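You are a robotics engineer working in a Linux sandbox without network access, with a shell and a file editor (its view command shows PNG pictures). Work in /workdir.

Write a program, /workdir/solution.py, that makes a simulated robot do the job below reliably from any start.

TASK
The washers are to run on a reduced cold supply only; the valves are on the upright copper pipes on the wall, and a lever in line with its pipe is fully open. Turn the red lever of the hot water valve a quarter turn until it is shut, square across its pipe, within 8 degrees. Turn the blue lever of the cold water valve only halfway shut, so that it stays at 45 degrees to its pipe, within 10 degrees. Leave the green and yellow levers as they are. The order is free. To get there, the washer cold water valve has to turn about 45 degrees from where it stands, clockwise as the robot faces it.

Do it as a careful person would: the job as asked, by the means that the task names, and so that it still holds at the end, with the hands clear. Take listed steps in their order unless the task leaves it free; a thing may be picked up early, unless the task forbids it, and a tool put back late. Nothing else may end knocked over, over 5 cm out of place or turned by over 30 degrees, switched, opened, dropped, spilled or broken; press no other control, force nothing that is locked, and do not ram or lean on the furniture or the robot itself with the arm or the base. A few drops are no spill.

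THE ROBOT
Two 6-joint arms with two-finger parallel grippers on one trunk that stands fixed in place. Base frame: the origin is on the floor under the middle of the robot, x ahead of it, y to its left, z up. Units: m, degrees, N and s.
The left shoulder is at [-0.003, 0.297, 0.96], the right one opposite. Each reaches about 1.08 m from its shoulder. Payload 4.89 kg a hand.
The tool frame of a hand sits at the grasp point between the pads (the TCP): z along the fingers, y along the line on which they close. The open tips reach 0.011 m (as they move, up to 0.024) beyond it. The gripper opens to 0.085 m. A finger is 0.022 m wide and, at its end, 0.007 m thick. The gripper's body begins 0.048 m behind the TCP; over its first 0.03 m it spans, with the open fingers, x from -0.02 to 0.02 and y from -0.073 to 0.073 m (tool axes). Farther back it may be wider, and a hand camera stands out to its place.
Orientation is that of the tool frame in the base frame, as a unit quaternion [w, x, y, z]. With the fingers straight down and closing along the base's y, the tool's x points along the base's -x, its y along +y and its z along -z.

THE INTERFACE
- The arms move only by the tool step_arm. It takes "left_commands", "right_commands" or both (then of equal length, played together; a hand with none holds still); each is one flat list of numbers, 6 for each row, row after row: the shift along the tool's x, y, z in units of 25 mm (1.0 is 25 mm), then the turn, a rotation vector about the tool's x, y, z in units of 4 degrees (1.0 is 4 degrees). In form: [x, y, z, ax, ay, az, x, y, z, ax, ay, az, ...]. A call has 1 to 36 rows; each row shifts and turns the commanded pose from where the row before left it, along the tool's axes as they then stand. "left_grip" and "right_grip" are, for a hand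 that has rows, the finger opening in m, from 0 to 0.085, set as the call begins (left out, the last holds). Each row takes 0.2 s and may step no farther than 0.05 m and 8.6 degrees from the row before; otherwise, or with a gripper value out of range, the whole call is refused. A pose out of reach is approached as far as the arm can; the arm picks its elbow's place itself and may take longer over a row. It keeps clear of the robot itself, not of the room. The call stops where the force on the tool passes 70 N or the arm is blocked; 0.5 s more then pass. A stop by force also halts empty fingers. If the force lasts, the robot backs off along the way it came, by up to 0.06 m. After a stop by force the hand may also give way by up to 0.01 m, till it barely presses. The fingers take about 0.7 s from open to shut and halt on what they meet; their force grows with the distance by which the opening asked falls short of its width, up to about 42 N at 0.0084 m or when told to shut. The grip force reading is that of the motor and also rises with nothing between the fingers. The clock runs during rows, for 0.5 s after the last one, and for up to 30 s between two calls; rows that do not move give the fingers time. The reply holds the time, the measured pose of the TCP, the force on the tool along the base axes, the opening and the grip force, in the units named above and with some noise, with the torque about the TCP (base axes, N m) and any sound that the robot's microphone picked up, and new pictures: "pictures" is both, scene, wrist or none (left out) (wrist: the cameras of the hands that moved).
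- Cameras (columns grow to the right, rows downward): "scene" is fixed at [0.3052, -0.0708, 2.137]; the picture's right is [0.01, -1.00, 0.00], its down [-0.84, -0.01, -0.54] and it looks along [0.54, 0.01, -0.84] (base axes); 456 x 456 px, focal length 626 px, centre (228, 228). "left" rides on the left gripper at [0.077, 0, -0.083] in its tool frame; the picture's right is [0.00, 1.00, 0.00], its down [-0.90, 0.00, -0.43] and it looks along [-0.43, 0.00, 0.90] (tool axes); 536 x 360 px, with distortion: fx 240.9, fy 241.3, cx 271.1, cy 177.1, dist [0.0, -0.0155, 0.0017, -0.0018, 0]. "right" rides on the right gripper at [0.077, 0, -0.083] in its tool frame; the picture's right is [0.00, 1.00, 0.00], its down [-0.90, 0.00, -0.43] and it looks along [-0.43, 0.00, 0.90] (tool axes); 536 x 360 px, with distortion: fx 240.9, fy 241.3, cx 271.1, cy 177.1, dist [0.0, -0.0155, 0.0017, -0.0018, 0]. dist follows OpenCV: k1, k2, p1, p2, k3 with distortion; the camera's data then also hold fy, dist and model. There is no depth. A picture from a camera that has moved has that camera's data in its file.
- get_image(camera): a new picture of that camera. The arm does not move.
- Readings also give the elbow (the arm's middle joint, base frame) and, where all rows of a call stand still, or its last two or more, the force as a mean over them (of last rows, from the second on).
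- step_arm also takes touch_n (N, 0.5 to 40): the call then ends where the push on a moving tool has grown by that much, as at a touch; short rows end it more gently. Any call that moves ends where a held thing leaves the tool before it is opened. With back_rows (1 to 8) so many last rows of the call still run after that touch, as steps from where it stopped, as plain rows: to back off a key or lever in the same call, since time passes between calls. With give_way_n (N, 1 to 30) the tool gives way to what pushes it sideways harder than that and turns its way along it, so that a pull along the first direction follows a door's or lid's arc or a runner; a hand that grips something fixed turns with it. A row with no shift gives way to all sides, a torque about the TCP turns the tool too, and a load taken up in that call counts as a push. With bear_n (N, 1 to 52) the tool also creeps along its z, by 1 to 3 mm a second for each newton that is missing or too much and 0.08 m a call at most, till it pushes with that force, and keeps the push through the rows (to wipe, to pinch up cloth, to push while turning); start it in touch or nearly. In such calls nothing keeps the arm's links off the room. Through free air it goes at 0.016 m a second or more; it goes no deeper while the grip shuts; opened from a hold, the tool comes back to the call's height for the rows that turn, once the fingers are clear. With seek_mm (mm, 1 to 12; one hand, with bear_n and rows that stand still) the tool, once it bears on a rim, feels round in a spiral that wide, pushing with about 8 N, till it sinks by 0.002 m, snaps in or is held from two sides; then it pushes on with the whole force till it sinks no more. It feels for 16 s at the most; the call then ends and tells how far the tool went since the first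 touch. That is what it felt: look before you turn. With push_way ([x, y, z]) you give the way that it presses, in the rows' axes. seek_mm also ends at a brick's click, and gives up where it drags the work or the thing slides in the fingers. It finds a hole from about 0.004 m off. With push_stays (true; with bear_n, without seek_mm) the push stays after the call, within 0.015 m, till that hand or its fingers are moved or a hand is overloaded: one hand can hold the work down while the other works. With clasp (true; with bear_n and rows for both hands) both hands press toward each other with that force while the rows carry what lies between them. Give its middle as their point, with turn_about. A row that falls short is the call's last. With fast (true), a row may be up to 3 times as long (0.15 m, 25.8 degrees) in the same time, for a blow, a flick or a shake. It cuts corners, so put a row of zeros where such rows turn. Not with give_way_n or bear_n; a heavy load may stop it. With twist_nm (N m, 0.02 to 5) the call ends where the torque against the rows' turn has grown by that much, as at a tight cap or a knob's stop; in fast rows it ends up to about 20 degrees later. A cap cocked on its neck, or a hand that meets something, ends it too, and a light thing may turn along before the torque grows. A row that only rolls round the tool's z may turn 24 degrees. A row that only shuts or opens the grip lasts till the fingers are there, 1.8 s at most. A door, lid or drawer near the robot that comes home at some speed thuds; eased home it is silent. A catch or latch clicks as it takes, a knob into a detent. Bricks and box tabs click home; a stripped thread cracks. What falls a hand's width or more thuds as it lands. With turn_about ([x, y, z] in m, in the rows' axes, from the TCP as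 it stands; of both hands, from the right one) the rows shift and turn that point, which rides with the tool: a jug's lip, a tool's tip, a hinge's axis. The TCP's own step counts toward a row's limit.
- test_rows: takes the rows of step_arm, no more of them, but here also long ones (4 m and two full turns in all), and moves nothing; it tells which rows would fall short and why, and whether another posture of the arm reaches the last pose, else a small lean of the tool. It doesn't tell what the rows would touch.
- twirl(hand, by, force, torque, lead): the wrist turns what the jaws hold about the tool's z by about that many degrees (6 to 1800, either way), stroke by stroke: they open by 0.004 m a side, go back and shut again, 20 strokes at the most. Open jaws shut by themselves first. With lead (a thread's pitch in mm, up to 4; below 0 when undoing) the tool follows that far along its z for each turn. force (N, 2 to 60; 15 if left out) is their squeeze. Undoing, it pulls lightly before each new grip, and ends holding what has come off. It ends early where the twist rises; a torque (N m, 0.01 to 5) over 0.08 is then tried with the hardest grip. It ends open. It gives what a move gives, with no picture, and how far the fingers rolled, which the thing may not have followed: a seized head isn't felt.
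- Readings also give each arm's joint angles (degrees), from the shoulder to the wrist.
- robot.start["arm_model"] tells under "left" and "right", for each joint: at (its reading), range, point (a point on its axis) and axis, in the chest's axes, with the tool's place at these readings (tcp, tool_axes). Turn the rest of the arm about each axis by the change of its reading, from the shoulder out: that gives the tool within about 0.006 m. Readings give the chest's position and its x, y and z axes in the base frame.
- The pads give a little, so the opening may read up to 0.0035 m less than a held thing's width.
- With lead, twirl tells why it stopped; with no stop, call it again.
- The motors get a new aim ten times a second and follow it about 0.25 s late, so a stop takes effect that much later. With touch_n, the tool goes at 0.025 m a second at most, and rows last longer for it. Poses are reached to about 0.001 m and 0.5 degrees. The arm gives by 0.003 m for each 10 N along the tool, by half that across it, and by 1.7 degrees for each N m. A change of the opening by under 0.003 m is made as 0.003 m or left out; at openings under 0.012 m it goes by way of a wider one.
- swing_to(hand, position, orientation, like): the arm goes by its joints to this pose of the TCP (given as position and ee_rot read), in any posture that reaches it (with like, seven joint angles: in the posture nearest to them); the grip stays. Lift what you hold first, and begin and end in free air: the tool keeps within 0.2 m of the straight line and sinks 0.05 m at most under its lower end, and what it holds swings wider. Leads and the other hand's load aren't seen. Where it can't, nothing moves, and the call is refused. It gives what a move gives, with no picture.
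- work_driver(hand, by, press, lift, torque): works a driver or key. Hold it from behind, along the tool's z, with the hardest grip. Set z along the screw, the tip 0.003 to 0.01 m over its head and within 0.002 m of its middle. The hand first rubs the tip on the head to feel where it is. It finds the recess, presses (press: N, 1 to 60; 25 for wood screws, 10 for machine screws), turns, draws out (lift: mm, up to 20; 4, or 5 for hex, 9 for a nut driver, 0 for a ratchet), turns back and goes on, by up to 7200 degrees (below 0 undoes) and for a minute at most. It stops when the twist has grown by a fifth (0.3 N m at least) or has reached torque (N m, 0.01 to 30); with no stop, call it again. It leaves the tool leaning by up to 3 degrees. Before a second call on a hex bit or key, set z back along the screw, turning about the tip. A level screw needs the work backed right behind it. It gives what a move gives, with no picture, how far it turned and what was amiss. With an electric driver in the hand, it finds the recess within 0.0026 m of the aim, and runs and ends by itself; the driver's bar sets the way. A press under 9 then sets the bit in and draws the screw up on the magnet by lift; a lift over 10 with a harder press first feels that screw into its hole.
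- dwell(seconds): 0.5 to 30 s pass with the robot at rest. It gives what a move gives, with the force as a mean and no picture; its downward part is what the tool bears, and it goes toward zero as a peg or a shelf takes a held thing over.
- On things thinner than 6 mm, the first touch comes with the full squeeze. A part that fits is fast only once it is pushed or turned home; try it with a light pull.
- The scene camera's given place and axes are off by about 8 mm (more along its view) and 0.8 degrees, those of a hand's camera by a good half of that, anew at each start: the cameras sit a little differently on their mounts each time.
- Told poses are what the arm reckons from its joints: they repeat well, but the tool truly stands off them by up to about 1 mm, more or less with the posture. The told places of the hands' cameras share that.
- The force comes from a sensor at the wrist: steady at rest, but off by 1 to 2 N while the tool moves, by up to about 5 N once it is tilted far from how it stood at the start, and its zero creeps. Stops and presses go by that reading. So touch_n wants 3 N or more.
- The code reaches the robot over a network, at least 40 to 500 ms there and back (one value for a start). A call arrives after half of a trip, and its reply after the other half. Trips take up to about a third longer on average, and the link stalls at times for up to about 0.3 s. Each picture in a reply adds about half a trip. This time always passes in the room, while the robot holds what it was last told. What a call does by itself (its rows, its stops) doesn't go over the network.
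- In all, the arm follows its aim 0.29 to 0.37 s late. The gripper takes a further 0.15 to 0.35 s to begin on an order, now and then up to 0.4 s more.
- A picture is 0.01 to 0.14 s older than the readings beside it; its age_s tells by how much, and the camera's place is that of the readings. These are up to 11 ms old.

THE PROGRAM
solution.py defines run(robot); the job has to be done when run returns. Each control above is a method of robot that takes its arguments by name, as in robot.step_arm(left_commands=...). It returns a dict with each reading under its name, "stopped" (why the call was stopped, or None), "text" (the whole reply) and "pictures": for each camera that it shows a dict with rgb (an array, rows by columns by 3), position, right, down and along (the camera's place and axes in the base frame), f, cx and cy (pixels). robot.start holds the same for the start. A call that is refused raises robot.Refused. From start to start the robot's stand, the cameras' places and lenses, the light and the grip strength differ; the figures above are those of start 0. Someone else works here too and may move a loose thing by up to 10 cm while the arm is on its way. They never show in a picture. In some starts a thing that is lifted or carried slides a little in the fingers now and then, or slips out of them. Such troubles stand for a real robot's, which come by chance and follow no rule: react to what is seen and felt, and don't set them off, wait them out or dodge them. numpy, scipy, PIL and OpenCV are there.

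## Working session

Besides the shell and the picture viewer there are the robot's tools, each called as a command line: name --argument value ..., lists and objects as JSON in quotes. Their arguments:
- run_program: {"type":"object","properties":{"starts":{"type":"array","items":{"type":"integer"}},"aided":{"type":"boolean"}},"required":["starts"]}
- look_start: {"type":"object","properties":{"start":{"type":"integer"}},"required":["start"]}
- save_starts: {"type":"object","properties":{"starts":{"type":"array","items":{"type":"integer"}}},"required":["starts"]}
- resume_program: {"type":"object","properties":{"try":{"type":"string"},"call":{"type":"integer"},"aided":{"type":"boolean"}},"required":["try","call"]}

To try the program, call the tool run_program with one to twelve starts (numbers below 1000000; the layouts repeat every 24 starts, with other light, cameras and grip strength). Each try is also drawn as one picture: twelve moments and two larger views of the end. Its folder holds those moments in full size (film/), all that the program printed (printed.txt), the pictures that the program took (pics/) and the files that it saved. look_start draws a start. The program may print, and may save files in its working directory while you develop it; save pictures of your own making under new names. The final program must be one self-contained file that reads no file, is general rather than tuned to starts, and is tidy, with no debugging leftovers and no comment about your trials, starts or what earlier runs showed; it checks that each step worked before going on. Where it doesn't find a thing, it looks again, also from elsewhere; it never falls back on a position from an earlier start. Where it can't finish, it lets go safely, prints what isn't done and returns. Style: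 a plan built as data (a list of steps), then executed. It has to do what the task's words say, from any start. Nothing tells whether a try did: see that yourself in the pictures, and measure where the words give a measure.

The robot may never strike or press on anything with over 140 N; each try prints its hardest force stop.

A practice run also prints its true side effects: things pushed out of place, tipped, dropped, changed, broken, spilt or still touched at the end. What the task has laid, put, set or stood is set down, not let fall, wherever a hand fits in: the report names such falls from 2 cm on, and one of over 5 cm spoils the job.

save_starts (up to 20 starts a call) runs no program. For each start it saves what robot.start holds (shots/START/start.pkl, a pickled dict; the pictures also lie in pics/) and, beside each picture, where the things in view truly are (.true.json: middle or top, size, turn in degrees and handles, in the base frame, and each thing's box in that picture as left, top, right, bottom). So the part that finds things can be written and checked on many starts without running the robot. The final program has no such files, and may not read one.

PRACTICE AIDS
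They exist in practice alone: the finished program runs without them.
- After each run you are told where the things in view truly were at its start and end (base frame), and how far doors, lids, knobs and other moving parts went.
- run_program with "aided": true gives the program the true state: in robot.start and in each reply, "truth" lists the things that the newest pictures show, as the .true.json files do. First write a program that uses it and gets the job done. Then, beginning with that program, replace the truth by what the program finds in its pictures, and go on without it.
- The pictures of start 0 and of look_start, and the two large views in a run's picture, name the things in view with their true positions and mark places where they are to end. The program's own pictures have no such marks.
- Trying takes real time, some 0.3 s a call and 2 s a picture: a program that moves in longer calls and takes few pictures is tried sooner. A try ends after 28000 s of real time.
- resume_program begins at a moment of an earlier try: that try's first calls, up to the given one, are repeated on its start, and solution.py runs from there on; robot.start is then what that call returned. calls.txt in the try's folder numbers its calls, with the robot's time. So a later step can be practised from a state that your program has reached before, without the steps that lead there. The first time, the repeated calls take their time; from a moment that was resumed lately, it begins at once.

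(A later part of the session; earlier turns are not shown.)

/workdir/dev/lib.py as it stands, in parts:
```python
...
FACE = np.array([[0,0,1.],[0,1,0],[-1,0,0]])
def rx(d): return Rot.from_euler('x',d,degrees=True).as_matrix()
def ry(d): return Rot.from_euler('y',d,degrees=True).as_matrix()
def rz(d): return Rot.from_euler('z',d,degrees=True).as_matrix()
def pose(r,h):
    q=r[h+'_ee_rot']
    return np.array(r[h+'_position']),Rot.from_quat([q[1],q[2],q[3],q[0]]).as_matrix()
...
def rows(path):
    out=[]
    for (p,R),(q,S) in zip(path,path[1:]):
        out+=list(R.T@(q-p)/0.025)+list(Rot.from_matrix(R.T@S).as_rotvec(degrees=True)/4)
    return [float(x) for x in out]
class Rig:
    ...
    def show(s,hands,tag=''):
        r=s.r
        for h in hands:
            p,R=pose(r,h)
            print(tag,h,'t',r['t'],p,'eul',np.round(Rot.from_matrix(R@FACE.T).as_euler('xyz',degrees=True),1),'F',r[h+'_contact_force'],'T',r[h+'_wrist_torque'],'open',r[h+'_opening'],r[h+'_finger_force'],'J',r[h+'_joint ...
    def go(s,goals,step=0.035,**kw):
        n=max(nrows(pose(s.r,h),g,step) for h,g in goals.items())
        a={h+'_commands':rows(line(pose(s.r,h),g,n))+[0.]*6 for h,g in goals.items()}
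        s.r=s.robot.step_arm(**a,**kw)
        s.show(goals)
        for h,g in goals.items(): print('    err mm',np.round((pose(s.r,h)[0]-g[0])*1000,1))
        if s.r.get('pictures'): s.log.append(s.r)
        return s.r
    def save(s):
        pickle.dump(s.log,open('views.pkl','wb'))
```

View /workdir/dev/m.png

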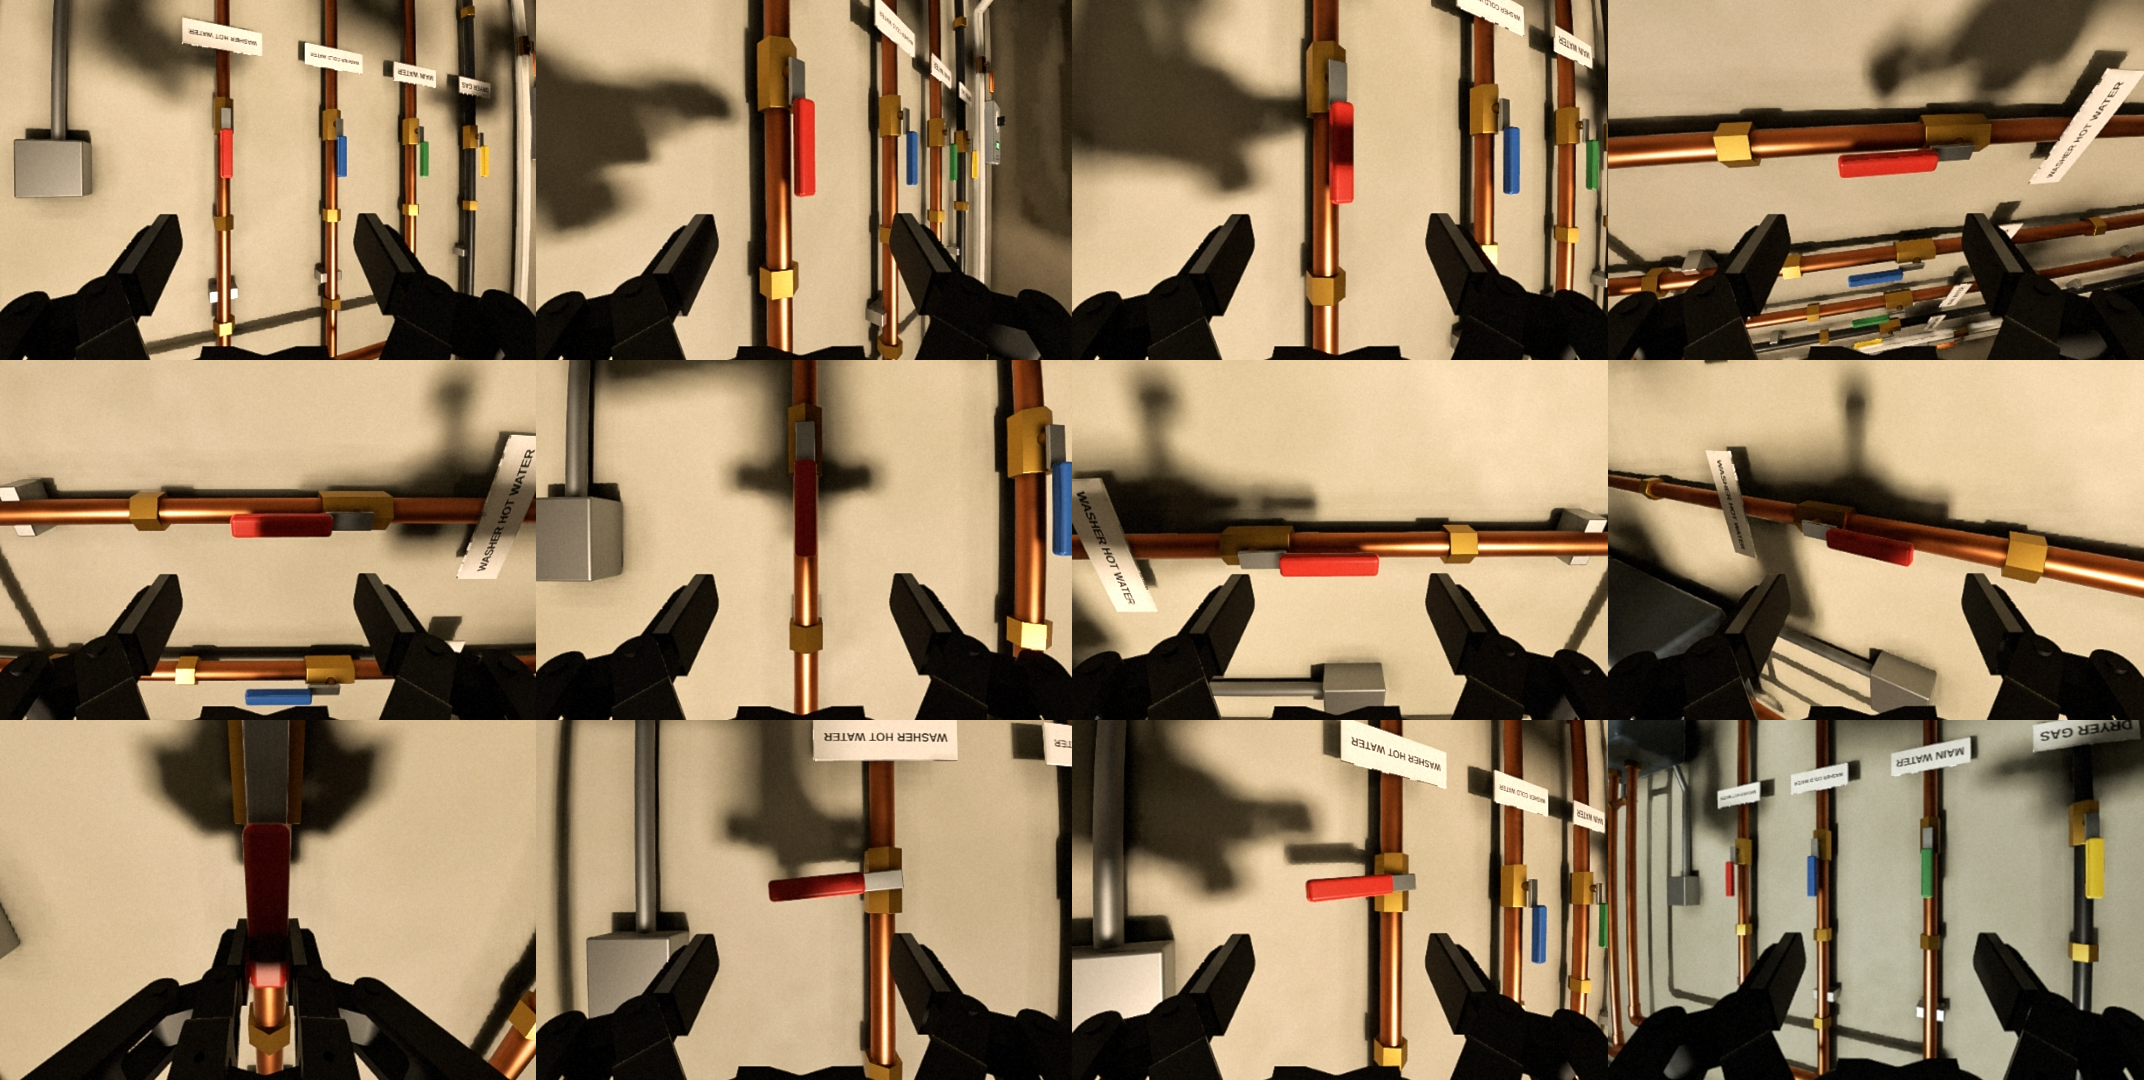

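```bash
cd /workdir; cat dev/lib.py > solution.py; cat >> solution.py <<'EOF'
def run(robot):
    g=Rig(robot)
    T={t['name']:t for t in robot.start['truth']}
    P={'right':np.array(T['washer hot water valve']['pivot']),'left':np.array(T['washer cold water valve']['pivot'])}
    S={'left':1,'right':-1}
    park={h:(np.array([0.40,0.22*S[h],1.38]),rz(-15*S[h])@ry(25)@FACE) for h in S}
    g.go(park,pictures='both')
    for h,ang in (('right',90),('left',45)):
        s=S[h]; piv=P[h]+[-0.012,0,0]
        def view(c,yaw,pitch,roll,at):
            R=rz(-s*yaw)@ry(pitch)@rx(s*roll)@FACE
            g.go({h:(c-R@np.array(at),R)},pictures='wrist')
        c=piv+[0,0,0.075]
        view(c,20,10,90,(0,0,0.09))
        view(c,42,25,0,(0,0,0.10))
        view(c,0,0,-90,(-0.035,0,0.08))
        def at(a,back=0.0): return (piv+rx(a)@np.array([-0.008-back,0,0.10]),rx(a)@FACE)
        def now():
            d=pose(g.r,h)[0]-piv
            return np.degrees(np.arctan2(-d[1],d[2]))
        g.go({h:at(0,0.06)},**{h+'_grip':0.06})
        g.go({h:at(0)},touch_n=12)
        g.r=robot.step_arm(**{h+'_commands':[0.]*6,h+'_grip':0.0}); g.show([h],'grip')
        cmd=0
        for k in range(5):
            rest=ang-now()
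            if abs(rest)<0.7: break
            n=int(np.ceil(abs(rest)/3))
            g.r=robot.step_arm(**{h+'_commands':rows([at(x) for x in np.linspace(cmd,cmd+rest,n+1)])}); cmd+=rest; g.show([h],'turn %.1f'%cmd)
            print('  NOW',round(90-now(),1),[(t['name'],t['now']) for t in g.r['truth']])
        g.r=robot.step_arm(**{h+'_commands':[0.]*6,h+'_grip':0.085}); g.show([h],'open')
        g.r=robot.step_arm(**{h+'_commands':[0.,0,-1,0,0,0]*3}); g.show([h],'back')
        c=piv+rx(ang)@np.array([0,0,0.075])
        view(c,25,25,0,(0,0,0.10))
        g.go({h:park[h]})
    g.go(park,pictures='wrist')
    g.save()
    print('.\n'*700)
EOF
```

```text
(no output)
```

run_program --starts '[0,2,3,4,5,6,7,8,9,10,11,12]' --aided true

```text
start 0: the program ran to its end; ended at 77 s after 26 calls; force stops 0; side effects: none; picture: runs/005_start0/film.png
truly, at the start (base frame, m): washer hot water valve middle [0.837, -0.17, 1.308], turned to 90.0 degrees (shut 0.0, open 90.0); washer cold water valve middle [0.837, 0.05, 1.308], turned to 90.0 degrees (shut 0.0, open 90.0)
truly, at the end (base frame, m): washer hot water valve middle [0.837, -0.228, 1.25], turned to -0.0 degrees (shut 0.0, open 90.0); washer cold water valve middle [0.837, 0.009, 1.291], turned to 44.8 degrees (shut 0.0, open 90.0); main water valve middle [0.837, 0.27, 1.308], turned to 90.0 degrees (shut 0.0, open 90.0)
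truly, parts that move: washer hot water valve turns from 0 (shut) to 90 (open) degrees: 90 at the start, -0 to 90 on the way, -0 at the end; washer cold water valve turns from 0 (shut) to 90 (open) degrees: 90 at the start, 44.8 to 90 on the way, 44.8 at the end; main water valve turns from 0 (shut) to 90 (open) degrees: 90 at the start, 90 to 90 on the way, 90 at the end
[1.0, 6.7, -2.2] T [-0.03, -0.33, -0.88] open 0.0851 0.1 J [28.8, 42.2, 0.0, 55.7, 187.7, 119.1, -45.9] stop None
back left t 70.0 [ 0.7538 -0.0237  1.3187] eul [47.  -0.1  0.1] F [1.3, 6.0, -1.9] T [-0.03, -0.28, -0.8] open 0.0851 0.1 J [32.3, 34.2, 0.0, 69.6, 194.0, 122.4, -47.1] stop None
 left t 72.6 [0.7529 0.0354 1.3465] eul [  0.1  25.1 -24.8] F [0.5, 2.2, -1.1] T [-0.19, -0.09, -0.24] open 0.0851 0.0 J [17.1, 16.9, 0.0, 74.2, 155.8, 83.0, -3.4] stop None
    err mm [-1.   0.1  1.2]
 left t 76.1 [0.4014 0.2203 1.3786] eul [  0.   24.8 -15.4] F [0.6, 3.3, -0.7] T [-0.23, -0.07, -0.38] open 0.0851 0.1 J [3.1, -41.5, 0.0, 115.0, 138.2, 78.8, -5.2] stop None
    err mm [ 1.4  0.3 -1.4]
 left t 77.2 [0.4    0.2204 1.3804] eul [  0.   24.8 -15. ] F [0.3, 3.6, -0.9] T [-0.25, -0.1, -0.42] open 0.0851 0.1 J [3.9, -41.4, 0.0, 114.7, 138.1, 80.0, -4.7] stop None
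 right t 77.2 [ 0.4001 -0.2197  1.3797] eul [-0.4 25.1 15. ] F [0.9, 0.2, -0.1] T [0.04, 0.04, -0.06] open 0.0851 0.0 J [4.0, -41.3, 0.0, 114.5, 137.7, 80.0, -5.1] stop None
    err mm [0.  0.4 0.4]
    err mm [ 0.1  0.3 -0.3]
.
.
.
.
.
.
.
.
.
.
.
.
.
.
.
.
.
.
.
.
.
.
.
.
.
.
.
.
.
.
.
.
.
.
.
.
.
.
.
.
.
.
.
.
.
.
.
.
.
.
.
.
.
.
.
.
.
.
.
.
.
.
.
.
.
.
.
.
.
.
.
.
.
.
.
.
.
.
.
.
.
.
.
.
.
.
.
.
.
.
.
.
.
.
.
.
.
.
.
.
.
.
.
.
.
.
.
.
.
.
.
.
.
.
.
.
.
.
.
.
.
.
.
.
.
.
.
.
.
.
.
.
.
.
.
.
.
.
.
.
.
.
.
.
.
.
.
.
.
.
.
.
.
.
.
.
.
.
.
.
.
.
.
.
.
.
.
.
.
.
.
.
.
.
.
.
.
.
.
.
.
.
.
.
.
.
.
.
.
.
.
.
.
.
.
.
.
.
.
.
.
.
.
.
.
.
.
.
.
.
.
.
.
.
.
.
.
.
.
.
.
.
.
.
.
.
.
.
.
.
.
.
.
.
.
.
.
.
.
.
.
.
.
.
.
.
.
.
.
.
.
.
.
.
.
.
.
.
.
.
.
.
.
.
.
.
.
.
.
.
.
.
.
.
.
.
.
.
.
.
.
.
.
.
.
.
.
.
.
.
.
.
.
.
.
.
.
.
.
.
.
.
.
.
.
.
.
.
.
.
.
.
.
.
.
.
.
.
.
.
.
.
.
.
.
.
.
.
.
.
.
.
.
.
.
.
.
.
.
.
.
.
.
.
.
.
.
.
.
.
.
.
.
.
.
.
.
.
.
.
.
.
.
.
.
.
.
.
.
.
.
.
.
.
.
.
.
.
.
.
.
.
.
.
.
.
.
.
.
.
.
.
.
.
.
.
.
.
.
.
.
.
.
.
.
.
.
.
.
.
.
.
.
.
.
.
.
.
.
.
.
.
.
.
.
.
.
.
.
.
.
.
.
.
.
.
.
.
.
.
.
.
.
.
.
.
.
.
.
.
.
.
.
.
.
.
.
.
.
.
.
.
.
.
.
.
.
.
.
.
.
.
.
.
.
.
.
.
.
.
.
.
.
.
.
.
.
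.
.
.
.
.
.
.
.
.
.
.
.
.
.
.
.
.
.
.
.
.
.
.
.
.
.
.
.
.
.
.
.
.
.
.
.
.
.
.
.
.
.
.
.
.
.
.
.
.
.
.
.
.
.
.
.
.
.
.
.
.
.
.
.
.
.
.
.
.
.
.
.
.
.
.
.
.
.
.
.
.
.
.
.
.
.
.
.
.
.
.
.
.
.
.
.
.
.
.
.
.
.
.
.
.
.
.
.
.
.
.
.
.
.
.
.
.
.
.
.
.
.
.
.
.
.
.
.
.
.
.
.
.
.
.
.
.
.
.
.
.
.
.
.
.
.
.
.
.
.
.
.
.
.
.
.
.
.
.
.
.
.
.
.
.
.
.
.
.
.
.
.
.
.
.
.
.
.
.
.
.
.
.
.
.
.
.
.
.
.
.
.
.
.
.
.
.
.
.
.
.
.
.
.
.
.
.
.
.
.
.
.
.

start 2: the program ran to its end; ended at 75 s after 26 calls; force stops 0; side effects: none; picture: runs/005_start2/film.png
truly, at the start (base frame, m): washer hot water valve middle [0.687, -0.12, 1.308], turned to 90.0 degrees (shut 0.0, open 90.0); washer cold water valve middle [0.687, 0.1, 1.308], turned to 90.0 degrees (shut 0.0, open 90.0); main water valve middle [0.687, 0.32, 1.308], turned to 90.0 degrees (shut 0.0, open 90.0)
truly, at the end (base frame, m): washer hot water valve middle [0.687, -0.178, 1.25], turned to 0.2 degrees (shut 0.0, open 90.0); washer cold water valve middle [0.687, 0.059, 1.291], turned to 44.6 degrees (shut 0.0, open 90.0); main water valve middle [0.687, 0.32, 1.308], turned to 90.0 degrees (shut 0.0, open 90.0); dryer gas valve middle [0.687, 0.54, 1.308], turned to 90.0 degrees (shut 0.0, open 90.0)
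truly, parts that move: washer hot water valve turns from 0 (shut) to 90 (open) degrees: 90 at the start, 0.2 to 90 on the way, 0.2 at the end; washer cold water valve turns from 0 (shut) to 90 (open) degrees: 90 at the start, 44.6 to 90 on the way, 44.6 at the end; main water valve turns from 0 (shut) to 90 (open) degrees: 90 at the start, 90 to 90 on the way, 90 at the end; dryer gas valve turns from 0 (shut) to 90 (open) degrees: 90 at the start, 90 to 90 on the way, 90 at the end
4.8, -2.2, -6.2] T [-0.02, -0.93, 0.31] open 0.0851 0.1 J [31.8, 21.7, 0.0, 88.4, 200.0, 121.8, -45.6] stop None
back left t 68.3 [0.6028 0.0272 1.3184] eul [46.4 -0.2  0. ] F [-4.8, -2.4, -6.3] T [-0.01, -0.93, 0.35] open 0.0851 0.1 J [36.8, 15.7, 0.0, 97.0, 202.9, 126.9, -46.4] stop None
 left t 70.8 [0.6039 0.0854 1.3465] eul [ -0.2  25.3 -25.1] F [-2.5, -3.2, -4.9] T [-0.08, -0.73, 0.51] open 0.0851 0.2 J [16.5, -4.6, 0.0, 98.1, 157.9, 82.4, -3.4] stop None
    err mm [0.  0.1 1.2]
 left t 73.3 [0.3996 0.2203 1.3785] eul [  0.1  24.6 -15.4] F [-3.1, -2.6, -5.1] T [-0.03, -0.82, 0.43] open 0.0851 0.1 J [3.4, -41.7, 0.0, 115.1, 138.2, 79.2, -5.1] stop None
    err mm [-0.4  0.3 -1.5]
 left t 74.4 [0.4007 0.2198 1.3802] eul [  0.1  25.3 -14.7] F [-3.2, -2.5, -5.2] T [-0.04, -0.84, 0.4] open 0.0851 0.1 J [4.5, -41.0, 0.0, 114.3, 137.6, 80.7, -4.5] stop None
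 right t 74.4 [ 0.4006 -0.22    1.38  ] eul [ 0.  25.1 15.2] F [-1.4, -1.4, -1.1] T [0.16, -0.22, 0.13] open 0.0851 0.0 J [3.7, -41.3, 0.0, 114.5, 137.7, 79.7, -4.9] stop None
    err mm [ 0.7 -0.2  0.2]
    err mm [0.6 0.  0. ]
.
.
.
.
.
.
.
.
.
.
.
.
.
.
.
.
.
.
.
.
.
.
.
.
.
.
.
.
.
.
.
.
.
.
.
.
.
.
.
.
.
.
.
.
.
.
.
.
.
.
.
.
.
.
.
.
.
.
.
.
.
.
.
.
.
.
.
.
.
.
.
.
.
.
.
.
.
.
.
.
.
.
.
.
.
.
.
.
.
.
.
.
.
.
.
.
.
.
.
.
.
.
.
.
.
.
.
.
.
.
.
.
.
.
.
.
.
.
.
.
.
.
.
.
.
.
.
.
.
.
.
.
.
.
.
.
.
.
.
.
.
.
.
.
.
.
.
.
.
.
.
.
.
.
.
.
.
.
.
.
.
.
.
.
.
.
.
.
.
.
.
.
.
.
.
.
.
.
.
.
.
.
.
.
.
.
.
.
.
.
.
.
.
.
.
.
.
.
.
.
.
.
.
.
.
.
.
.
.
.
.
.
.
.
.
.
.
.
.
.
.
.
.
.
.
.
.
.
.
.
.
.
.
.
.
.
.
.
.
.
.
.
.
.
.
.
.
.
.
.
.
.
.
.
.
.
.
.
.
.
.
.
.
.
.
.
.
.
.
.
.
.
.
.
.
.
.
.
.
.
.
.
.
.
.
.
.
.
.
.
.
.
.
.
.
.
.
.
.
.
.
.
.
.
.
.
.
.
.
.
.
.
.
.
.
.
.
.
.
.
.
.
.
.
.
.
.
.
.
.
.
.
.
.
.
.
.
.
.
.
.
.
.
.
.
.
.
.
.
.
.
.
.
.
.
.
.
.
.
.
.
.
.
.
.
.
.
.
.
.
.
.
.
.
.
.
.
.
.
.
.
.
.
.
.
.
.
.
.
.
.
.
.
.
.
.
.
.
.
.
.
.
.
.
.
.
.
.
.
.
.
.
.
.
.
.
.
.
.
.
.
.
.
.
.
.
.
.
.
.
.
.
.
.
.
.
.
.
.
.
.
.
.
.
.
.
.
.
.
.
.
.
.
.
.
.
.
.
.
.
.
.
.
.
.
.
.
.
.
.
.
.
.
.
.
.
.
.
.
.
.
.
.
.
.
.
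.
.
.
.
.
.
.
.
.
.
.
.
.
.
.
.
.
.
.
.
.
.
.
.
.
.
.
.
.
.
.
.
.
.
.
.
.
.
.
.
.
.
.
.
.
.
.
.
.
.
.
.
.
.
.
.
.
.
.
.
.
.
.
.
.
.
.
.
.
.
.
.
.
.
.
.
.
.
.
.
.
.
.
.
.
.
.
.
.
.
.
.
.
.
.
.
.
.
.
.
.
.
.
.
.
.
.
.
.
.
.
.
.
.
.
.
.
.
.
.
.
.
.
.
.
.
.
.
.
.
.
.
.
.
.
.
.
.
.
.
.
.
.
.
.
.
.
.
.
.
.
.
.
.
.
.
.
.
.
.
.
.
.
.
.
.
.
.
.
.
.
.
.
.
.
.
.
.
.
.
.
.
.
.
.
.
.
.
.
.
.
.
.
.
.
.
.
.
.
.
.
.
.
.
.
.
.
.
.
.
.
.
.
.

start 3: the program ran to its end; ended at 78 s after 26 calls; force stops 0; side effects: none; picture: runs/005_start3/film.png
truly, at the start (base frame, m): washer hot water valve middle [0.837, -0.17, 1.308], turned to 90.0 degrees (shut 0.0, open 90.0); washer cold water valve middle [0.837, 0.05, 1.308], turned to 90.0 degrees (shut 0.0, open 90.0)
truly, at the end (base frame, m): washer hot water valve middle [0.837, -0.228, 1.25], turned to -0.0 degrees (shut 0.0, open 90.0); washer cold water valve middle [0.837, 0.009, 1.291], turned to 45.0 degrees (shut 0.0, open 90.0); main water valve middle [0.837, 0.27, 1.308], turned to 90.0 degrees (shut 0.0, open 90.0)
truly, parts that move: washer hot water valve turns from 0 (shut) to 90 (open) degrees: 90 at the start, -0 to 90 on the way, -0 at the end; washer cold water valve turns from 0 (shut) to 90 (open) degrees: 90 at the start, 45 to 90 on the way, 45 at the end; main water valve turns from 0 (shut) to 90 (open) degrees: 90 at the start, 90 to 90 on the way, 90 at the end
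 0.1] F [-1.0, 0.3, -1.6] T [0.09, -0.23, -0.05] open 0.085 0.1 J [28.7, 42.4, 0.0, 55.9, 188.8, 118.8, -49.2] stop None
back left t 70.4 [ 0.754  -0.0271  1.3128] eul [50.9 -0.1  0.1] F [0.6, 0.0, -2.0] T [0.11, -0.29, 0.01] open 0.085 0.0 J [32.6, 34.7, 0.0, 69.6, 194.5, 122.7, -51.1] stop None
 left t 73.0 [0.7537 0.0355 1.3462] eul [  0.1  24.9 -24.8] F [-0.5, -0.5, -1.9] T [0.0, -0.26, 0.07] open 0.085 0.2 J [17.1, 17.0, 0.0, 74.3, 156.2, 82.9, -3.4] stop None
    err mm [-0.2  0.2  0.9]
 left t 76.4 [0.4007 0.2207 1.381 ] eul [ -0.   25.3 -15.3] F [-1.1, -0.4, -1.5] T [0.06, -0.27, 0.05] open 0.085 0.0 J [3.6, -41.2, 0.0, 114.2, 137.2, 79.6, -5.0] stop None
    err mm [0.7 0.7 1. ]
 left t 77.8 [0.3998 0.22   1.3794] eul [ -0.2  24.8 -14.8] F [-0.5, -1.0, -0.8] T [0.13, -0.12, 0.13] open 0.085 0.0 J [4.2, -41.3, 0.0, 114.8, 138.4, 80.4, -4.3] stop None
 right t 77.8 [ 0.4003 -0.2201  1.38  ] eul [ 0.2 25.3 14.6] F [0.9, -1.0, 1.2] T [0.02, 0.27, 0.06] open 0.085 0.1 J [4.4, -41.0, 0.0, 114.3, 137.6, 80.8, -4.3] stop None
    err mm [-0.2  0.  -0.6]
    err mm [ 0.3 -0.1  0. ]
.
.
.
.
.
.
.
.
.
.
.
.
.
.
.
.
.
.
.
.
.
.
.
.
.
.
.
.
.
.
.
.
.
.
.
.
.
.
.
.
.
.
.
.
.
.
.
.
.
.
.
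.
.
.
.
.
.
.
.
.
.
.
.
.
.
.
.
.
.
.
.
.
.
.
.
.
.
.
.
.
.
.
.
.
.
.
.
.
.
.
.
.
.
.
.
.
.
.
.
.
.
.
.
.
.
.
.
.
.
.
.
.
.
.
.
.
.
.
.
.
.
.
.
.
.
.
.
.
.
.
.
.
.
.
.
.
.
.
.
.
.
.
.
.
.
.
.
.
.
.
.
.
.
.
.
.
.
.
.
.
.
.
.
.
.
.
.
.
.
.
.
.
.
.
.
.
.
.
.
.
.
.
.
.
.
.
.
.
.
.
.
.
.
.
.
.
.
.
.
.
.
.
.
.
.
.
.
.
.
.
.
.
.
.
.
.
.
.
.
.
.
.
.
.
.
.
.
.
.
.
.
.
.
.
.
.
.
.
.
.
.
.
.
.
.
.
.
.
.
.
.
.
.
.
.
.
.
.
.
.
.
.
.
.
.
.
.
.
.
.
.
.
.
.
.
.
.
.
.
.
.
.
.
.
.
.
.
.
.
.
.
.
.
.
.
.
.
.
.
.
.
.
.
.
.
.
.
.
.
.
.
.
.
.
.
.
.
.
.
.
.
.
.
.
.
.
.
.
.
.
.
.
.
.
.
.
.
.
.
.
.
.
.
.
.
.
.
.
.
.
.
.
.
.
.
.
.
.
.
.
.
.
.
.
.
.
.
.
.
.
.
.
.
.
.
.
.
.
.
.
.
.
.
.
.
.
.
.
.
.
.
.
.
.
.
.
.
.
.
.
.
.
.
.
.
.
.
.
.
.
.
.
.
.
.
.
.
.
.
.
.
.
.
.
.
.
.
.
.
.
.
.
.
.
.
.
.
.
.
.
.
.
.
.
.
.
.
.
.
.
.
.
.
.
.
.
.
.
.
.
.
.
.
.
.
.
.
.
.
.
.
.
.
.
.
.
.
.
.
.
.
.
.
.
.
.
.
.
.
.
.
.
.
.
.
.
.
.
.
.
.
.
.
.
.
.
.
.
.
.
.
.
.
.
.
.
.
.
.
.
.
.
.
.
.
.
.
.
.
.
.
.
.
.
.
.
.
.
.
.
.
.
.
.
.
.
.
.
.
.
.
.
.
.
.
.
.
.
.
.
.
.
.
.
.
.
.
.
.
.
.
.
.
.
.
.
.
.
.
.
.
.
.
.
.
.
.
.
.
.
.
.
.
.
.
.
.
.
.
.
.
.
.
.
.
.
.
.
.
.
.
.
.
.
.
.
.
.
.
.
.
.
.
.
.
.
.
.
.
.
.
.
.
.
.
.
.
.
.
.
.
.
.
.
.
.
.
.
.
.
.
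.
.
.
.
.
.
.
.
.
.
.
.
.
.
.
.
.
.
.
.
.
.
.
.
.
.
.
.
.
.
.
.
.
.
.
.
.
.
.
.
.
.
.
.
.
.
.
.
.

start 4: the program ran to its end; ended at 76 s after 26 calls; force stops 0; side effects: none; picture: runs/005_start4/film.png
truly, at the start (base frame, m): washer hot water valve middle [0.687, -0.22, 1.308], turned to 90.0 degrees (shut 0.0, open 90.0); washer cold water valve middle [0.687, 0.0, 1.308], turned to 90.0 degrees (shut 0.0, open 90.0); main water valve middle [0.687, 0.22, 1.308], turned to 90.0 degrees (shut 0.0, open 90.0)
truly, at the end (base frame, m): washer hot water valve middle [0.687, -0.278, 1.25], turned to 0.1 degrees (shut 0.0, open 90.0); washer cold water valve middle [0.687, -0.041, 1.292], turned to 45.4 degrees (shut 0.0, open 90.0); main water valve middle [0.687, 0.22, 1.308], turned to 90.0 degrees (shut 0.0, open 90.0); dryer gas valve middle [0.687, 0.44, 1.308], turned to 90.0 degrees (shut 0.0, open 90.0)
truly, parts that move: washer hot water valve turns from 0 (shut) to 90 (open) degrees: 90 at the start, 0.1 to 90 on the way, 0.1 at the end; washer cold water valve turns from 0 (shut) to 90 (open) degrees: 90 at the start, 45.4 to 90 on the way, 45.4 at the end; main water valve turns from 0 (shut) to 90 (open) degrees: 90 at the start, 90 to 90 on the way, 90 at the end; dryer gas valve turns from 0 (shut) to 90 (open) degrees: 90 at the start, 90 to 90 on the way, 90 at the end
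1.0, -1.5] T [-0.05, -0.26, -0.15] open 0.0853 0.1 J [40.0, 32.1, 0.0, 72.7, 195.1, 130.1, -48.8] stop None
back left t 69.6 [ 0.6035 -0.0768  1.3141] eul [50.3 -0.2  0. ] F [-0.1, 1.3, -1.2] T [-0.03, -0.22, -0.19] open 0.0853 0.1 J [45.4, 27.2, 0.0, 81.3, 198.7, 135.4, -50.5] stop None
 left t 72.1 [ 0.6036 -0.015   1.3457] eul [ -0.2  25.2 -25.1] F [0.2, 1.8, -1.5] T [-0.21, -0.19, -0.27] open 0.0853 0.1 J [28.7, 4.5, 0.0, 89.2, 158.4, 93.2, 1.7] stop None
    err mm [-0.3 -0.3  0.4]
 left t 74.9 [0.4001 0.2195 1.3799] eul [ -0.   25.1 -15. ] F [0.6, 1.1, -1.4] T [-0.13, -0.16, -0.17] open 0.0853 0.1 J [4.1, -41.2, 0.0, 114.5, 137.8, 80.2, -4.6] stop None
    err mm [ 0.1 -0.5 -0.1]
 left t 76.1 [0.4002 0.2206 1.3799] eul [  0.1  24.6 -15. ] F [0.6, 1.0, -1.6] T [-0.14, -0.2, -0.17] open 0.0853 0.1 J [3.7, -41.5, 0.0, 114.9, 138.4, 79.8, -4.8] stop None
 right t 76.1 [ 0.3997 -0.2199  1.38  ] eul [ 0.2 25.  14.8] F [2.8, 0.3, -0.8] T [-0.01, 0.03, 0.02] open 0.0853 0.1 J [4.3, -41.2, 0.0, 114.5, 137.9, 80.5, -4.3] stop None
    err mm [ 0.2  0.6 -0.1]
    err mm [-0.3  0.1  0. ]
.
.
.
.
.
.
.
.
.
.
.
.
.
.
.
.
.
.
.
.
.
.
.
.
.
.
.
.
.
.
.
.
.
.
.
.
.
.
.
.
.
.
.
.
.
.
.
.
.
.
.
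.
.
.
.
.
.
.
.
.
.
.
.
.
.
.
.
.
.
.
.
.
.
.
.
.
.
.
.
.
.
.
.
.
.
.
.
.
.
.
.
.
.
.
.
.
.
.
.
.
.
.
.
.
.
.
.
.
.
.
.
.
.
.
.
.
.
.
.
.
.
.
.
.
.
.
.
.
.
.
.
.
.
.
.
.
.
.
.
.
.
.
.
.
.
.
.
.
.
.
.
.
.
.
.
.
.
.
.
.
.
.
.
.
.
.
.
.
.
.
.
.
.
.
.
.
.
.
.
.
.
.
.
.
.
.
.
.
.
.
.
.
.
.
.
.
.
.
.
.
.
.
.
.
.
.
.
.
.
.
.
.
.
.
.
.
.
.
.
.
.
.
.
.
.
.
.
.
.
.
.
.
.
.
.
.
.
.
.
.
.
.
.
.
.
.
.
.
.
.
.
.
.
.
.
.
.
.
.
.
.
.
.
.
.
.
.
.
.
.
.
.
.
.
.
.
.
.
.
.
.
.
.
.
.
.
.
.
.
.
.
.
.
.
.
.
.
.
.
.
.
.
.
.
.
.
.
.
.
.
.
.
.
.
.
.
.
.
.
.
.
.
.
.
.
.
.
.
.
.
.
.
.
.
.
.
.
.
.
.
.
.
.
.
.
.
.
.
.
.
.
.
.
.
.
.
.
.
.
.
.
.
.
.
.
.
.
.
.
.
.
.
.
.
.
.
.
.
.
.
.
.
.
.
.
.
.
.
.
.
.
.
.
.
.
.
.
.
.
.
.
.
.
.
.
.
.
.
.
.
.
.
.
.
.
.
.
.
.
.
.
.
.
.
.
.
.
.
.
.
.
.
.
.
.
.
.
.
.
.
.
.
.
.
.
.
.
.
.
.
.
.
.
.
.
.
.
.
.
.
.
.
.
.
.
.
.
.
.
.
.
.
.
.
.
.
.
.
.
.
.
.
.
.
.
.
.
.
.
.
.
.
.
.
.
.
.
.
.
.
.
.
.
.
.
.
.
.
.
.
.
.
.
.
.
.
.
.
.
.
.
.
.
.
.
.
.
.
.
.
.
.
.
.
.
.
.
.
.
.
.
.
.
.
.
.
.
.
.
.
.
.
.
.
.
.
.
.
.
.
.
.
.
.
.
.
.
.
.
.
.
.
.
.
.
.
.
.
.
.
.
.
.
.
.
.
.
.
.
.
.
.
.
.
.
.
.
.
.
.
.
.
.
.
.
.
.
.
.
.
.
.
.
.
.
.
.
.
.
.
.
.
.
.
.
.
.
.
.
.
.
.
.
.
.
.
.
.
.
.
.
.
.
.
.
.
.
.
.
.
.
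.
.
.
.
.
.
.
.
.
.
.
.
.
.
.
.
.
.
.
.
.
.
.
.
.
.
.
.
.
.
.
.
.
.
.
.
.
.
.
.
.
.
.
.
.
.
.
.
.

start 5: the program ran to its end; ended at 75 s after 26 calls; force stops 0; side effects: none; picture: runs/005_start5/film.png
truly, at the start (base frame, m): washer hot water valve middle [0.687, -0.12, 1.308], turned to 90.0 degrees (shut 0.0, open 90.0); washer cold water valve middle [0.687, 0.1, 1.308], turned to 90.0 degrees (shut 0.0, open 90.0); main water valve middle [0.687, 0.32, 1.308], turned to 90.0 degrees (shut 0.0, open 90.0)
truly, at the end (base frame, m): washer hot water valve middle [0.687, -0.178, 1.25], turned to -0.0 degrees (shut 0.0, open 90.0); washer cold water valve middle [0.687, 0.059, 1.291], turned to 45.2 degrees (shut 0.0, open 90.0); main water valve middle [0.687, 0.32, 1.308], turned to 90.0 degrees (shut 0.0, open 90.0); dryer gas valve middle [0.687, 0.54, 1.308], turned to 90.0 degrees (shut 0.0, open 90.0)
truly, parts that move: washer hot water valve turns from 0 (shut) to 90 (open) degrees: 90 at the start, -0 to 90 on the way, -0 at the end; washer cold water valve turns from 0 (shut) to 90 (open) degrees: 90 at the start, 45.2 to 90 on the way, 45.2 at the end; main water valve turns from 0 (shut) to 90 (open) degrees: 90 at the start, 90 to 90 on the way, 90 at the end; dryer gas valve turns from 0 (shut) to 90 (open) degrees: 90 at the start, 90 to 90 on the way, 90 at the end
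 [0.2, -2.2, -0.5] T [-0.11, -0.08, 0.32] open 0.0851 0.0 J [31.9, 21.8, 0.0, 88.1, 199.9, 122.1, -46.4] stop None
back left t 68.8 [0.6034 0.0271 1.3186] eul [47.3 -0.1  0. ] F [1.2, -2.4, -0.7] T [-0.09, -0.12, 0.35] open 0.0851 0.0 J [36.9, 15.7, 0.0, 96.9, 202.8, 126.9, -47.4] stop None
 left t 71.4 [0.6033 0.0849 1.3457] eul [  0.   24.8 -25.1] F [-0.7, -1.9, -0.7] T [0.02, -0.16, 0.26] open 0.0851 0.1 J [16.5, -4.7, 0.0, 98.6, 158.9, 82.2, -3.7] stop None
    err mm [-0.6 -0.4  0.4]
 left t 74.0 [0.4005 0.2198 1.381 ] eul [  0.2  25.5 -15.1] F [-0.2, -1.4, -1.0] T [-0.02, -0.18, 0.19] open 0.0851 0.0 J [4.1, -41.1, 0.0, 114.1, 137.2, 80.2, -5.0] stop None
    err mm [ 0.5 -0.2  1. ]
 left t 75.2 [0.4001 0.2199 1.3796] eul [ -0.1  24.9 -14.7] F [-0.2, -1.8, -0.8] T [0.02, -0.15, 0.24] open 0.0851 0.1 J [4.6, -41.2, 0.0, 114.7, 138.4, 80.9, -4.2] stop None
 right t 75.2 [ 0.4003 -0.22    1.3802] eul [-0.3 24.7 15. ] F [0.9, -1.6, -0.1] T [0.06, 0.09, 0.2] open 0.0851 0.0 J [3.9, -41.4, 0.0, 114.8, 138.4, 79.9, -4.9] stop None
    err mm [ 0.1 -0.1 -0.4]
    err mm [0.3 0.  0.2]
.
.
.
.
.
.
.
.
.
.
.
.
.
.
.
.
.
.
.
.
.
.
.
.
.
.
.
.
.
.
.
.
.
.
.
.
.
.
.
.
.
.
.
.
.
.
.
.
.
.
.
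.
.
.
.
.
.
.
.
.
.
.
.
.
.
.
.
.
.
.
.
.
.
.
.
.
.
.
.
.
.
.
.
.
.
.
.
.
.
.
.
.
.
.
.
.
.
.
.
.
.
.
.
.
.
.
.
.
.
.
.
.
.
.
.
.
.
.
.
.
.
.
.
.
.
.
.
.
.
.
.
.
.
.
.
.
.
.
.
.
.
.
.
.
.
.
.
.
.
.
.
.
.
.
.
.
.
.
.
.
.
.
.
.
.
.
.
.
.
.
.
.
.
.
.
.
.
.
.
.
.
.
.
.
.
.
.
.
.
.
.
.
.
.
.
.
.
.
.
.
.
.
.
.
.
.
.
.
.
.
.
.
.
.
.
.
.
.
.
.
.
.
.
.
.
.
.
.
.
.
.
.
.
.
.
.
.
.
.
.
.
.
.
.
.
.
.
.
.
.
.
.
.
.
.
.
.
.
.
.
.
.
.
.
.
.
.
.
.
.
.
.
.
.
.
.
.
.
.
.
.
.
.
.
.
.
.
.
.
.
.
.
.
.
.
.
.
.
.
.
.
.
.
.
.
.
.
.
.
.
.
.
.
.
.
.
.
.
.
.
.
.
.
.
.
.
.
.
.
.
.
.
.
.
.
.
.
.
.
.
.
.
.
.
.
.
.
.
.
.
.
.
.
.
.
.
.
.
.
.
.
.
.
.
.
.
.
.
.
.
.
.
.
.
.
.
.
.
.
.
.
.
.
.
.
.
.
.
.
.
.
.
.
.
.
.
.
.
.
.
.
.
.
.
.
.
.
.
.
.
.
.
.
.
.
.
.
.
.
.
.
.
.
.
.
.
.
.
.
.
.
.
.
.
.
.
.
.
.
.
.
.
.
.
.
.
.
.
.
.
.
.
.
.
.
.
.
.
.
.
.
.
.
.
.
.
.
.
.
.
.
.
.
.
.
.
.
.
.
.
.
.
.
.
.
.
.
.
.
.
.
.
.
.
.
.
.
.
.
.
.
.
.
.
.
.
.
.
.
.
.
.
.
.
.
.
.
.
.
.
.
.
.
.
.
.
.
.
.
.
.
.
.
.
.
.
.
.
.
.
.
.
.
.
.
.
.
.
.
.
.
.
.
.
.
.
.
.
.
.
.
.
.
.
.
.
.
.
.
.
.
.
.
.
.
.
.
.
.
.
.
.
.
.
.
.
.
.
.
.
.
.
.
.
.
.
.
.
.
.
.
.
.
.
.
.
.
.
.
.
.
.
.
.
.
.
.
.
.
.
.
.
.
.
.
.
.
.
.
.
.
.
.
.
.
.
.
.
.
.
.
.
.
.
.
.
.
.
.
.
.
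.
.
.
.
.
.
.
.
.
.
.
.
.
.
.
.
.
.
.
.
.
.
.
.
.
.
.
.
.
.
.
.
.
.
.
.
.
.
.
.
.
.
.
.
.
.
.
.
.

start 6: the program ran to its end; ended at 81 s after 26 calls; force stops 0; side effects: none; picture: runs/005_start6/film.png
truly, at the start (base frame, m): washer hot water valve middle [0.837, -0.17, 1.308], turned to 90.0 degrees (shut 0.0, open 90.0); washer cold water valve middle [0.837, 0.05, 1.308], turned to 90.0 degrees (shut 0.0, open 90.0)
truly, at the end (base frame, m): washer hot water valve middle [0.837, -0.228, 1.25], turned to -0.0 degrees (shut 0.0, open 90.0); washer cold water valve middle [0.837, 0.009, 1.292], turned to 45.4 degrees (shut 0.0, open 90.0); main water valve middle [0.837, 0.27, 1.308], turned to 90.0 degrees (shut 0.0, open 90.0)
truly, parts that move: washer hot water valve turns from 0 (shut) to 90 (open) degrees: 90 at the start, -0 to 90 on the way, -0 at the end; washer cold water valve turns from 0 (shut) to 90 (open) degrees: 90 at the start, 45.4 to 90 on the way, 45.4 at the end; main water valve turns from 0 (shut) to 90 (open) degrees: 90 at the start, 90 to 90 on the way, 90 at the end
0, 0.0, -2.0] T [0.0, -0.26, -0.01] open 0.0851 0.0 J [28.7, 42.1, 0.0, 55.8, 188.1, 118.7, -46.6] stop None
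back left t 73.3 [ 0.753  -0.0241  1.319 ] eul [47.9  0.1 -0.1] F [1.4, 0.2, -2.5] T [0.01, -0.34, -0.03] open 0.0851 0.0 J [32.3, 34.0, 0.0, 69.8, 193.6, 122.3, -47.8] stop None
 left t 76.1 [0.753  0.0354 1.3452] eul [  0.2  25.1 -24.8] F [1.1, -0.5, -1.8] T [-0.07, -0.17, -0.02] open 0.0851 0.2 J [17.2, 16.9, 0.0, 74.3, 155.9, 83.1, -3.5] stop None
    err mm [-0.9  0.1 -0.1]
 left t 79.6 [0.4011 0.2202 1.3787] eul [ -0.2  24.9 -15. ] F [1.6, -0.3, -1.8] T [-0.02, -0.17, -0.04] open 0.0851 0.1 J [3.7, -41.3, 0.0, 114.7, 137.9, 79.6, -4.6] stop None
    err mm [ 1.1  0.2 -1.3]
 left t 80.9 [0.4001 0.2209 1.38  ] eul [ -0.2  25.1 -15. ] F [1.6, -0.2, -1.9] T [-0.04, -0.17, -0.07] open 0.0851 0.1 J [3.5, -41.5, 0.0, 114.6, 137.6, 79.4, -4.7] stop None
 right t 80.9 [ 0.3998 -0.2195  1.3803] eul [-0.1 24.8 15. ] F [-1.0, -1.1, -1.5] T [0.06, -0.14, 0.2] open 0.0851 0.1 J [4.2, -41.3, 0.0, 114.7, 138.3, 80.3, -4.7] stop None
    err mm [0.1 0.9 0. ]
    err mm [-0.2  0.5  0.3]
.
.
.
.
.
.
.
.
.
.
.
.
.
.
.
.
.
.
.
.
.
.
.
.
.
.
.
.
.
.
.
.
.
.
.
.
.
.
.
.
.
.
.
.
.
.
.
.
.
.
.
.
.
.
.
.
.
.
.
.
.
.
.
.
.
.
.
.
.
.
.
.
.
.
.
.
.
.
.
.
.
.
.
.
.
.
.
.
.
.
.
.
.
.
.
.
.
.
.
.
.
.
.
.
.
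.
.
.
.
.
.
.
.
.
.
.
.
.
.
.
.
.
.
.
.
.
.
.
.
.
.
.
.
.
.
.
.
.
.
.
.
.
.
.
.
.
.
.
.
.
.
.
.
.
.
.
.
.
.
.
.
.
.
.
.
.
.
.
.
.
.
.
.
.
.
.
.
.
.
.
.
.
.
.
.
.
.
.
.
.
.
.
.
.
.
.
.
.
.
.
.
.
.
.
.
.
.
.
.
.
.
.
.
.
.
.
.
.
.
.
.
.
.
.
.
.
.
.
.
.
.
.
.
.
.
.
.
.
.
.
.
.
.
.
.
.
.
.
.
.
.
.
.
.
.
.
.
.
.
.
.
.
.
.
.
.
.
.
.
.
.
.
.
.
.
.
.
.
.
.
.
.
.
.
.
.
.
.
.
.
.
.
.
.
.
.
.
.
.
.
.
.
.
.
.
.
.
.
.
.
.
.
.
.
.
.
.
.
.
.
.
.
.
.
.
.
.
.
.
.
.
.
.
.
.
.
.
.
.
.
.
.
.
.
.
.
.
.
.
.
.
.
.
.
.
.
.
.
.
.
.
.
.
.
.
.
.
.
.
.
.
.
.
.
.
.
.
.
.
.
.
.
.
.
.
.
.
.
.
.
.
.
.
.
.
.
.
.
.
.
.
.
.
.
.
.
.
.
.
.
.
.
.
.
.
.
.
.
.
.
.
.
.
.
.
.
.
.
.
.
.
.
.
.
.
.
.
.
.
.
.
.
.
.
.
.
.
.
.
.
.
.
.
.
.
.
.
.
.
.
.
.
.
.
.
.
.
.
.
.
.
.
.
.
.
.
.
.
.
.
.
.
.
.
.
.
.
.
.
.
.
.
.
.
.
.
.
.
.
.
.
.
.
.
.
.
.
.
.
.
.
.
.
.
.
.
.
.
.
.
.
.
.
.
.
.
.
.
.
.
.
.
.
.
.
.
.
.
.
.
.
.
.
.
.
.
.
.
.
.
.
.
.
.
.
.
.
.
.
.
.
.
.
.
.
.
.
.
.
.
.
.
.
.
.
.
.
.
.
.
.
.
.
.
.
.
.
.
.
.
.
.
.
.
.
.
.
.
.
.
.
.
.
.
.
.
.
.
.
.
.
.
.
.
.
.
.
.
.
.
.
.
.
.
.
.
.
.
.
.
.
.
.
.
.
.
.
.
.
.
.
.
.
.
.
.
.
.
.
.
.
.
.
.
.
.
.
.
.
.
.
.
.
.
.
.
.
.
.
.
.
.
.
.
.
.
.
.
.
.
.
.
.
.
.
.
.
.
.
.
.
.
.
.
.
.
.
.
.
.

start 7: the program ran to its end; ended at 82 s after 26 calls; force stops 0; side effects: none; picture: runs/005_start7/film.png
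truly, at the start (base frame, m): washer hot water valve middle [0.687, -0.22, 1.308], turned to 90.0 degrees (shut 0.0, open 90.0); washer cold water valve middle [0.687, 0.0, 1.308], turned to 90.0 degrees (shut 0.0, open 90.0); main water valve middle [0.687, 0.22, 1.308], turned to 90.0 degrees (shut 0.0, open 90.0)
truly, at the end (base frame, m): washer hot water valve middle [0.687, -0.278, 1.25], turned to 0.1 degrees (shut 0.0, open 90.0); washer cold water valve middle [0.687, -0.041, 1.292], turned to 45.2 degrees (shut 0.0, open 90.0); main water valve middle [0.687, 0.22, 1.308], turned to 90.0 degrees (shut 0.0, open 90.0); dryer gas valve middle [0.687, 0.44, 1.308], turned to 90.0 degrees (shut 0.0, open 90.0)
truly, parts that move: washer hot water valve turns from 0 (shut) to 90 (open) degrees: 90 at the start, 0.1 to 90 on the way, 0.1 at the end; washer cold water valve turns from 0 (shut) to 90 (open) degrees: 90 at the start, 45.2 to 90 on the way, 45.2 at the end; main water valve turns from 0 (shut) to 90 (open) degrees: 90 at the start, 90 to 90 on the way, 90 at the end; dryer gas valve turns from 0 (shut) to 90 (open) degrees: 90 at the start, 90 to 90 on the way, 90 at the end
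[0.2, -0.4, -5.7] T [0.0, -0.97, 0.31] open 0.0852 0.1 J [40.1, 32.2, 0.0, 72.6, 195.2, 130.4, -47.4] stop None
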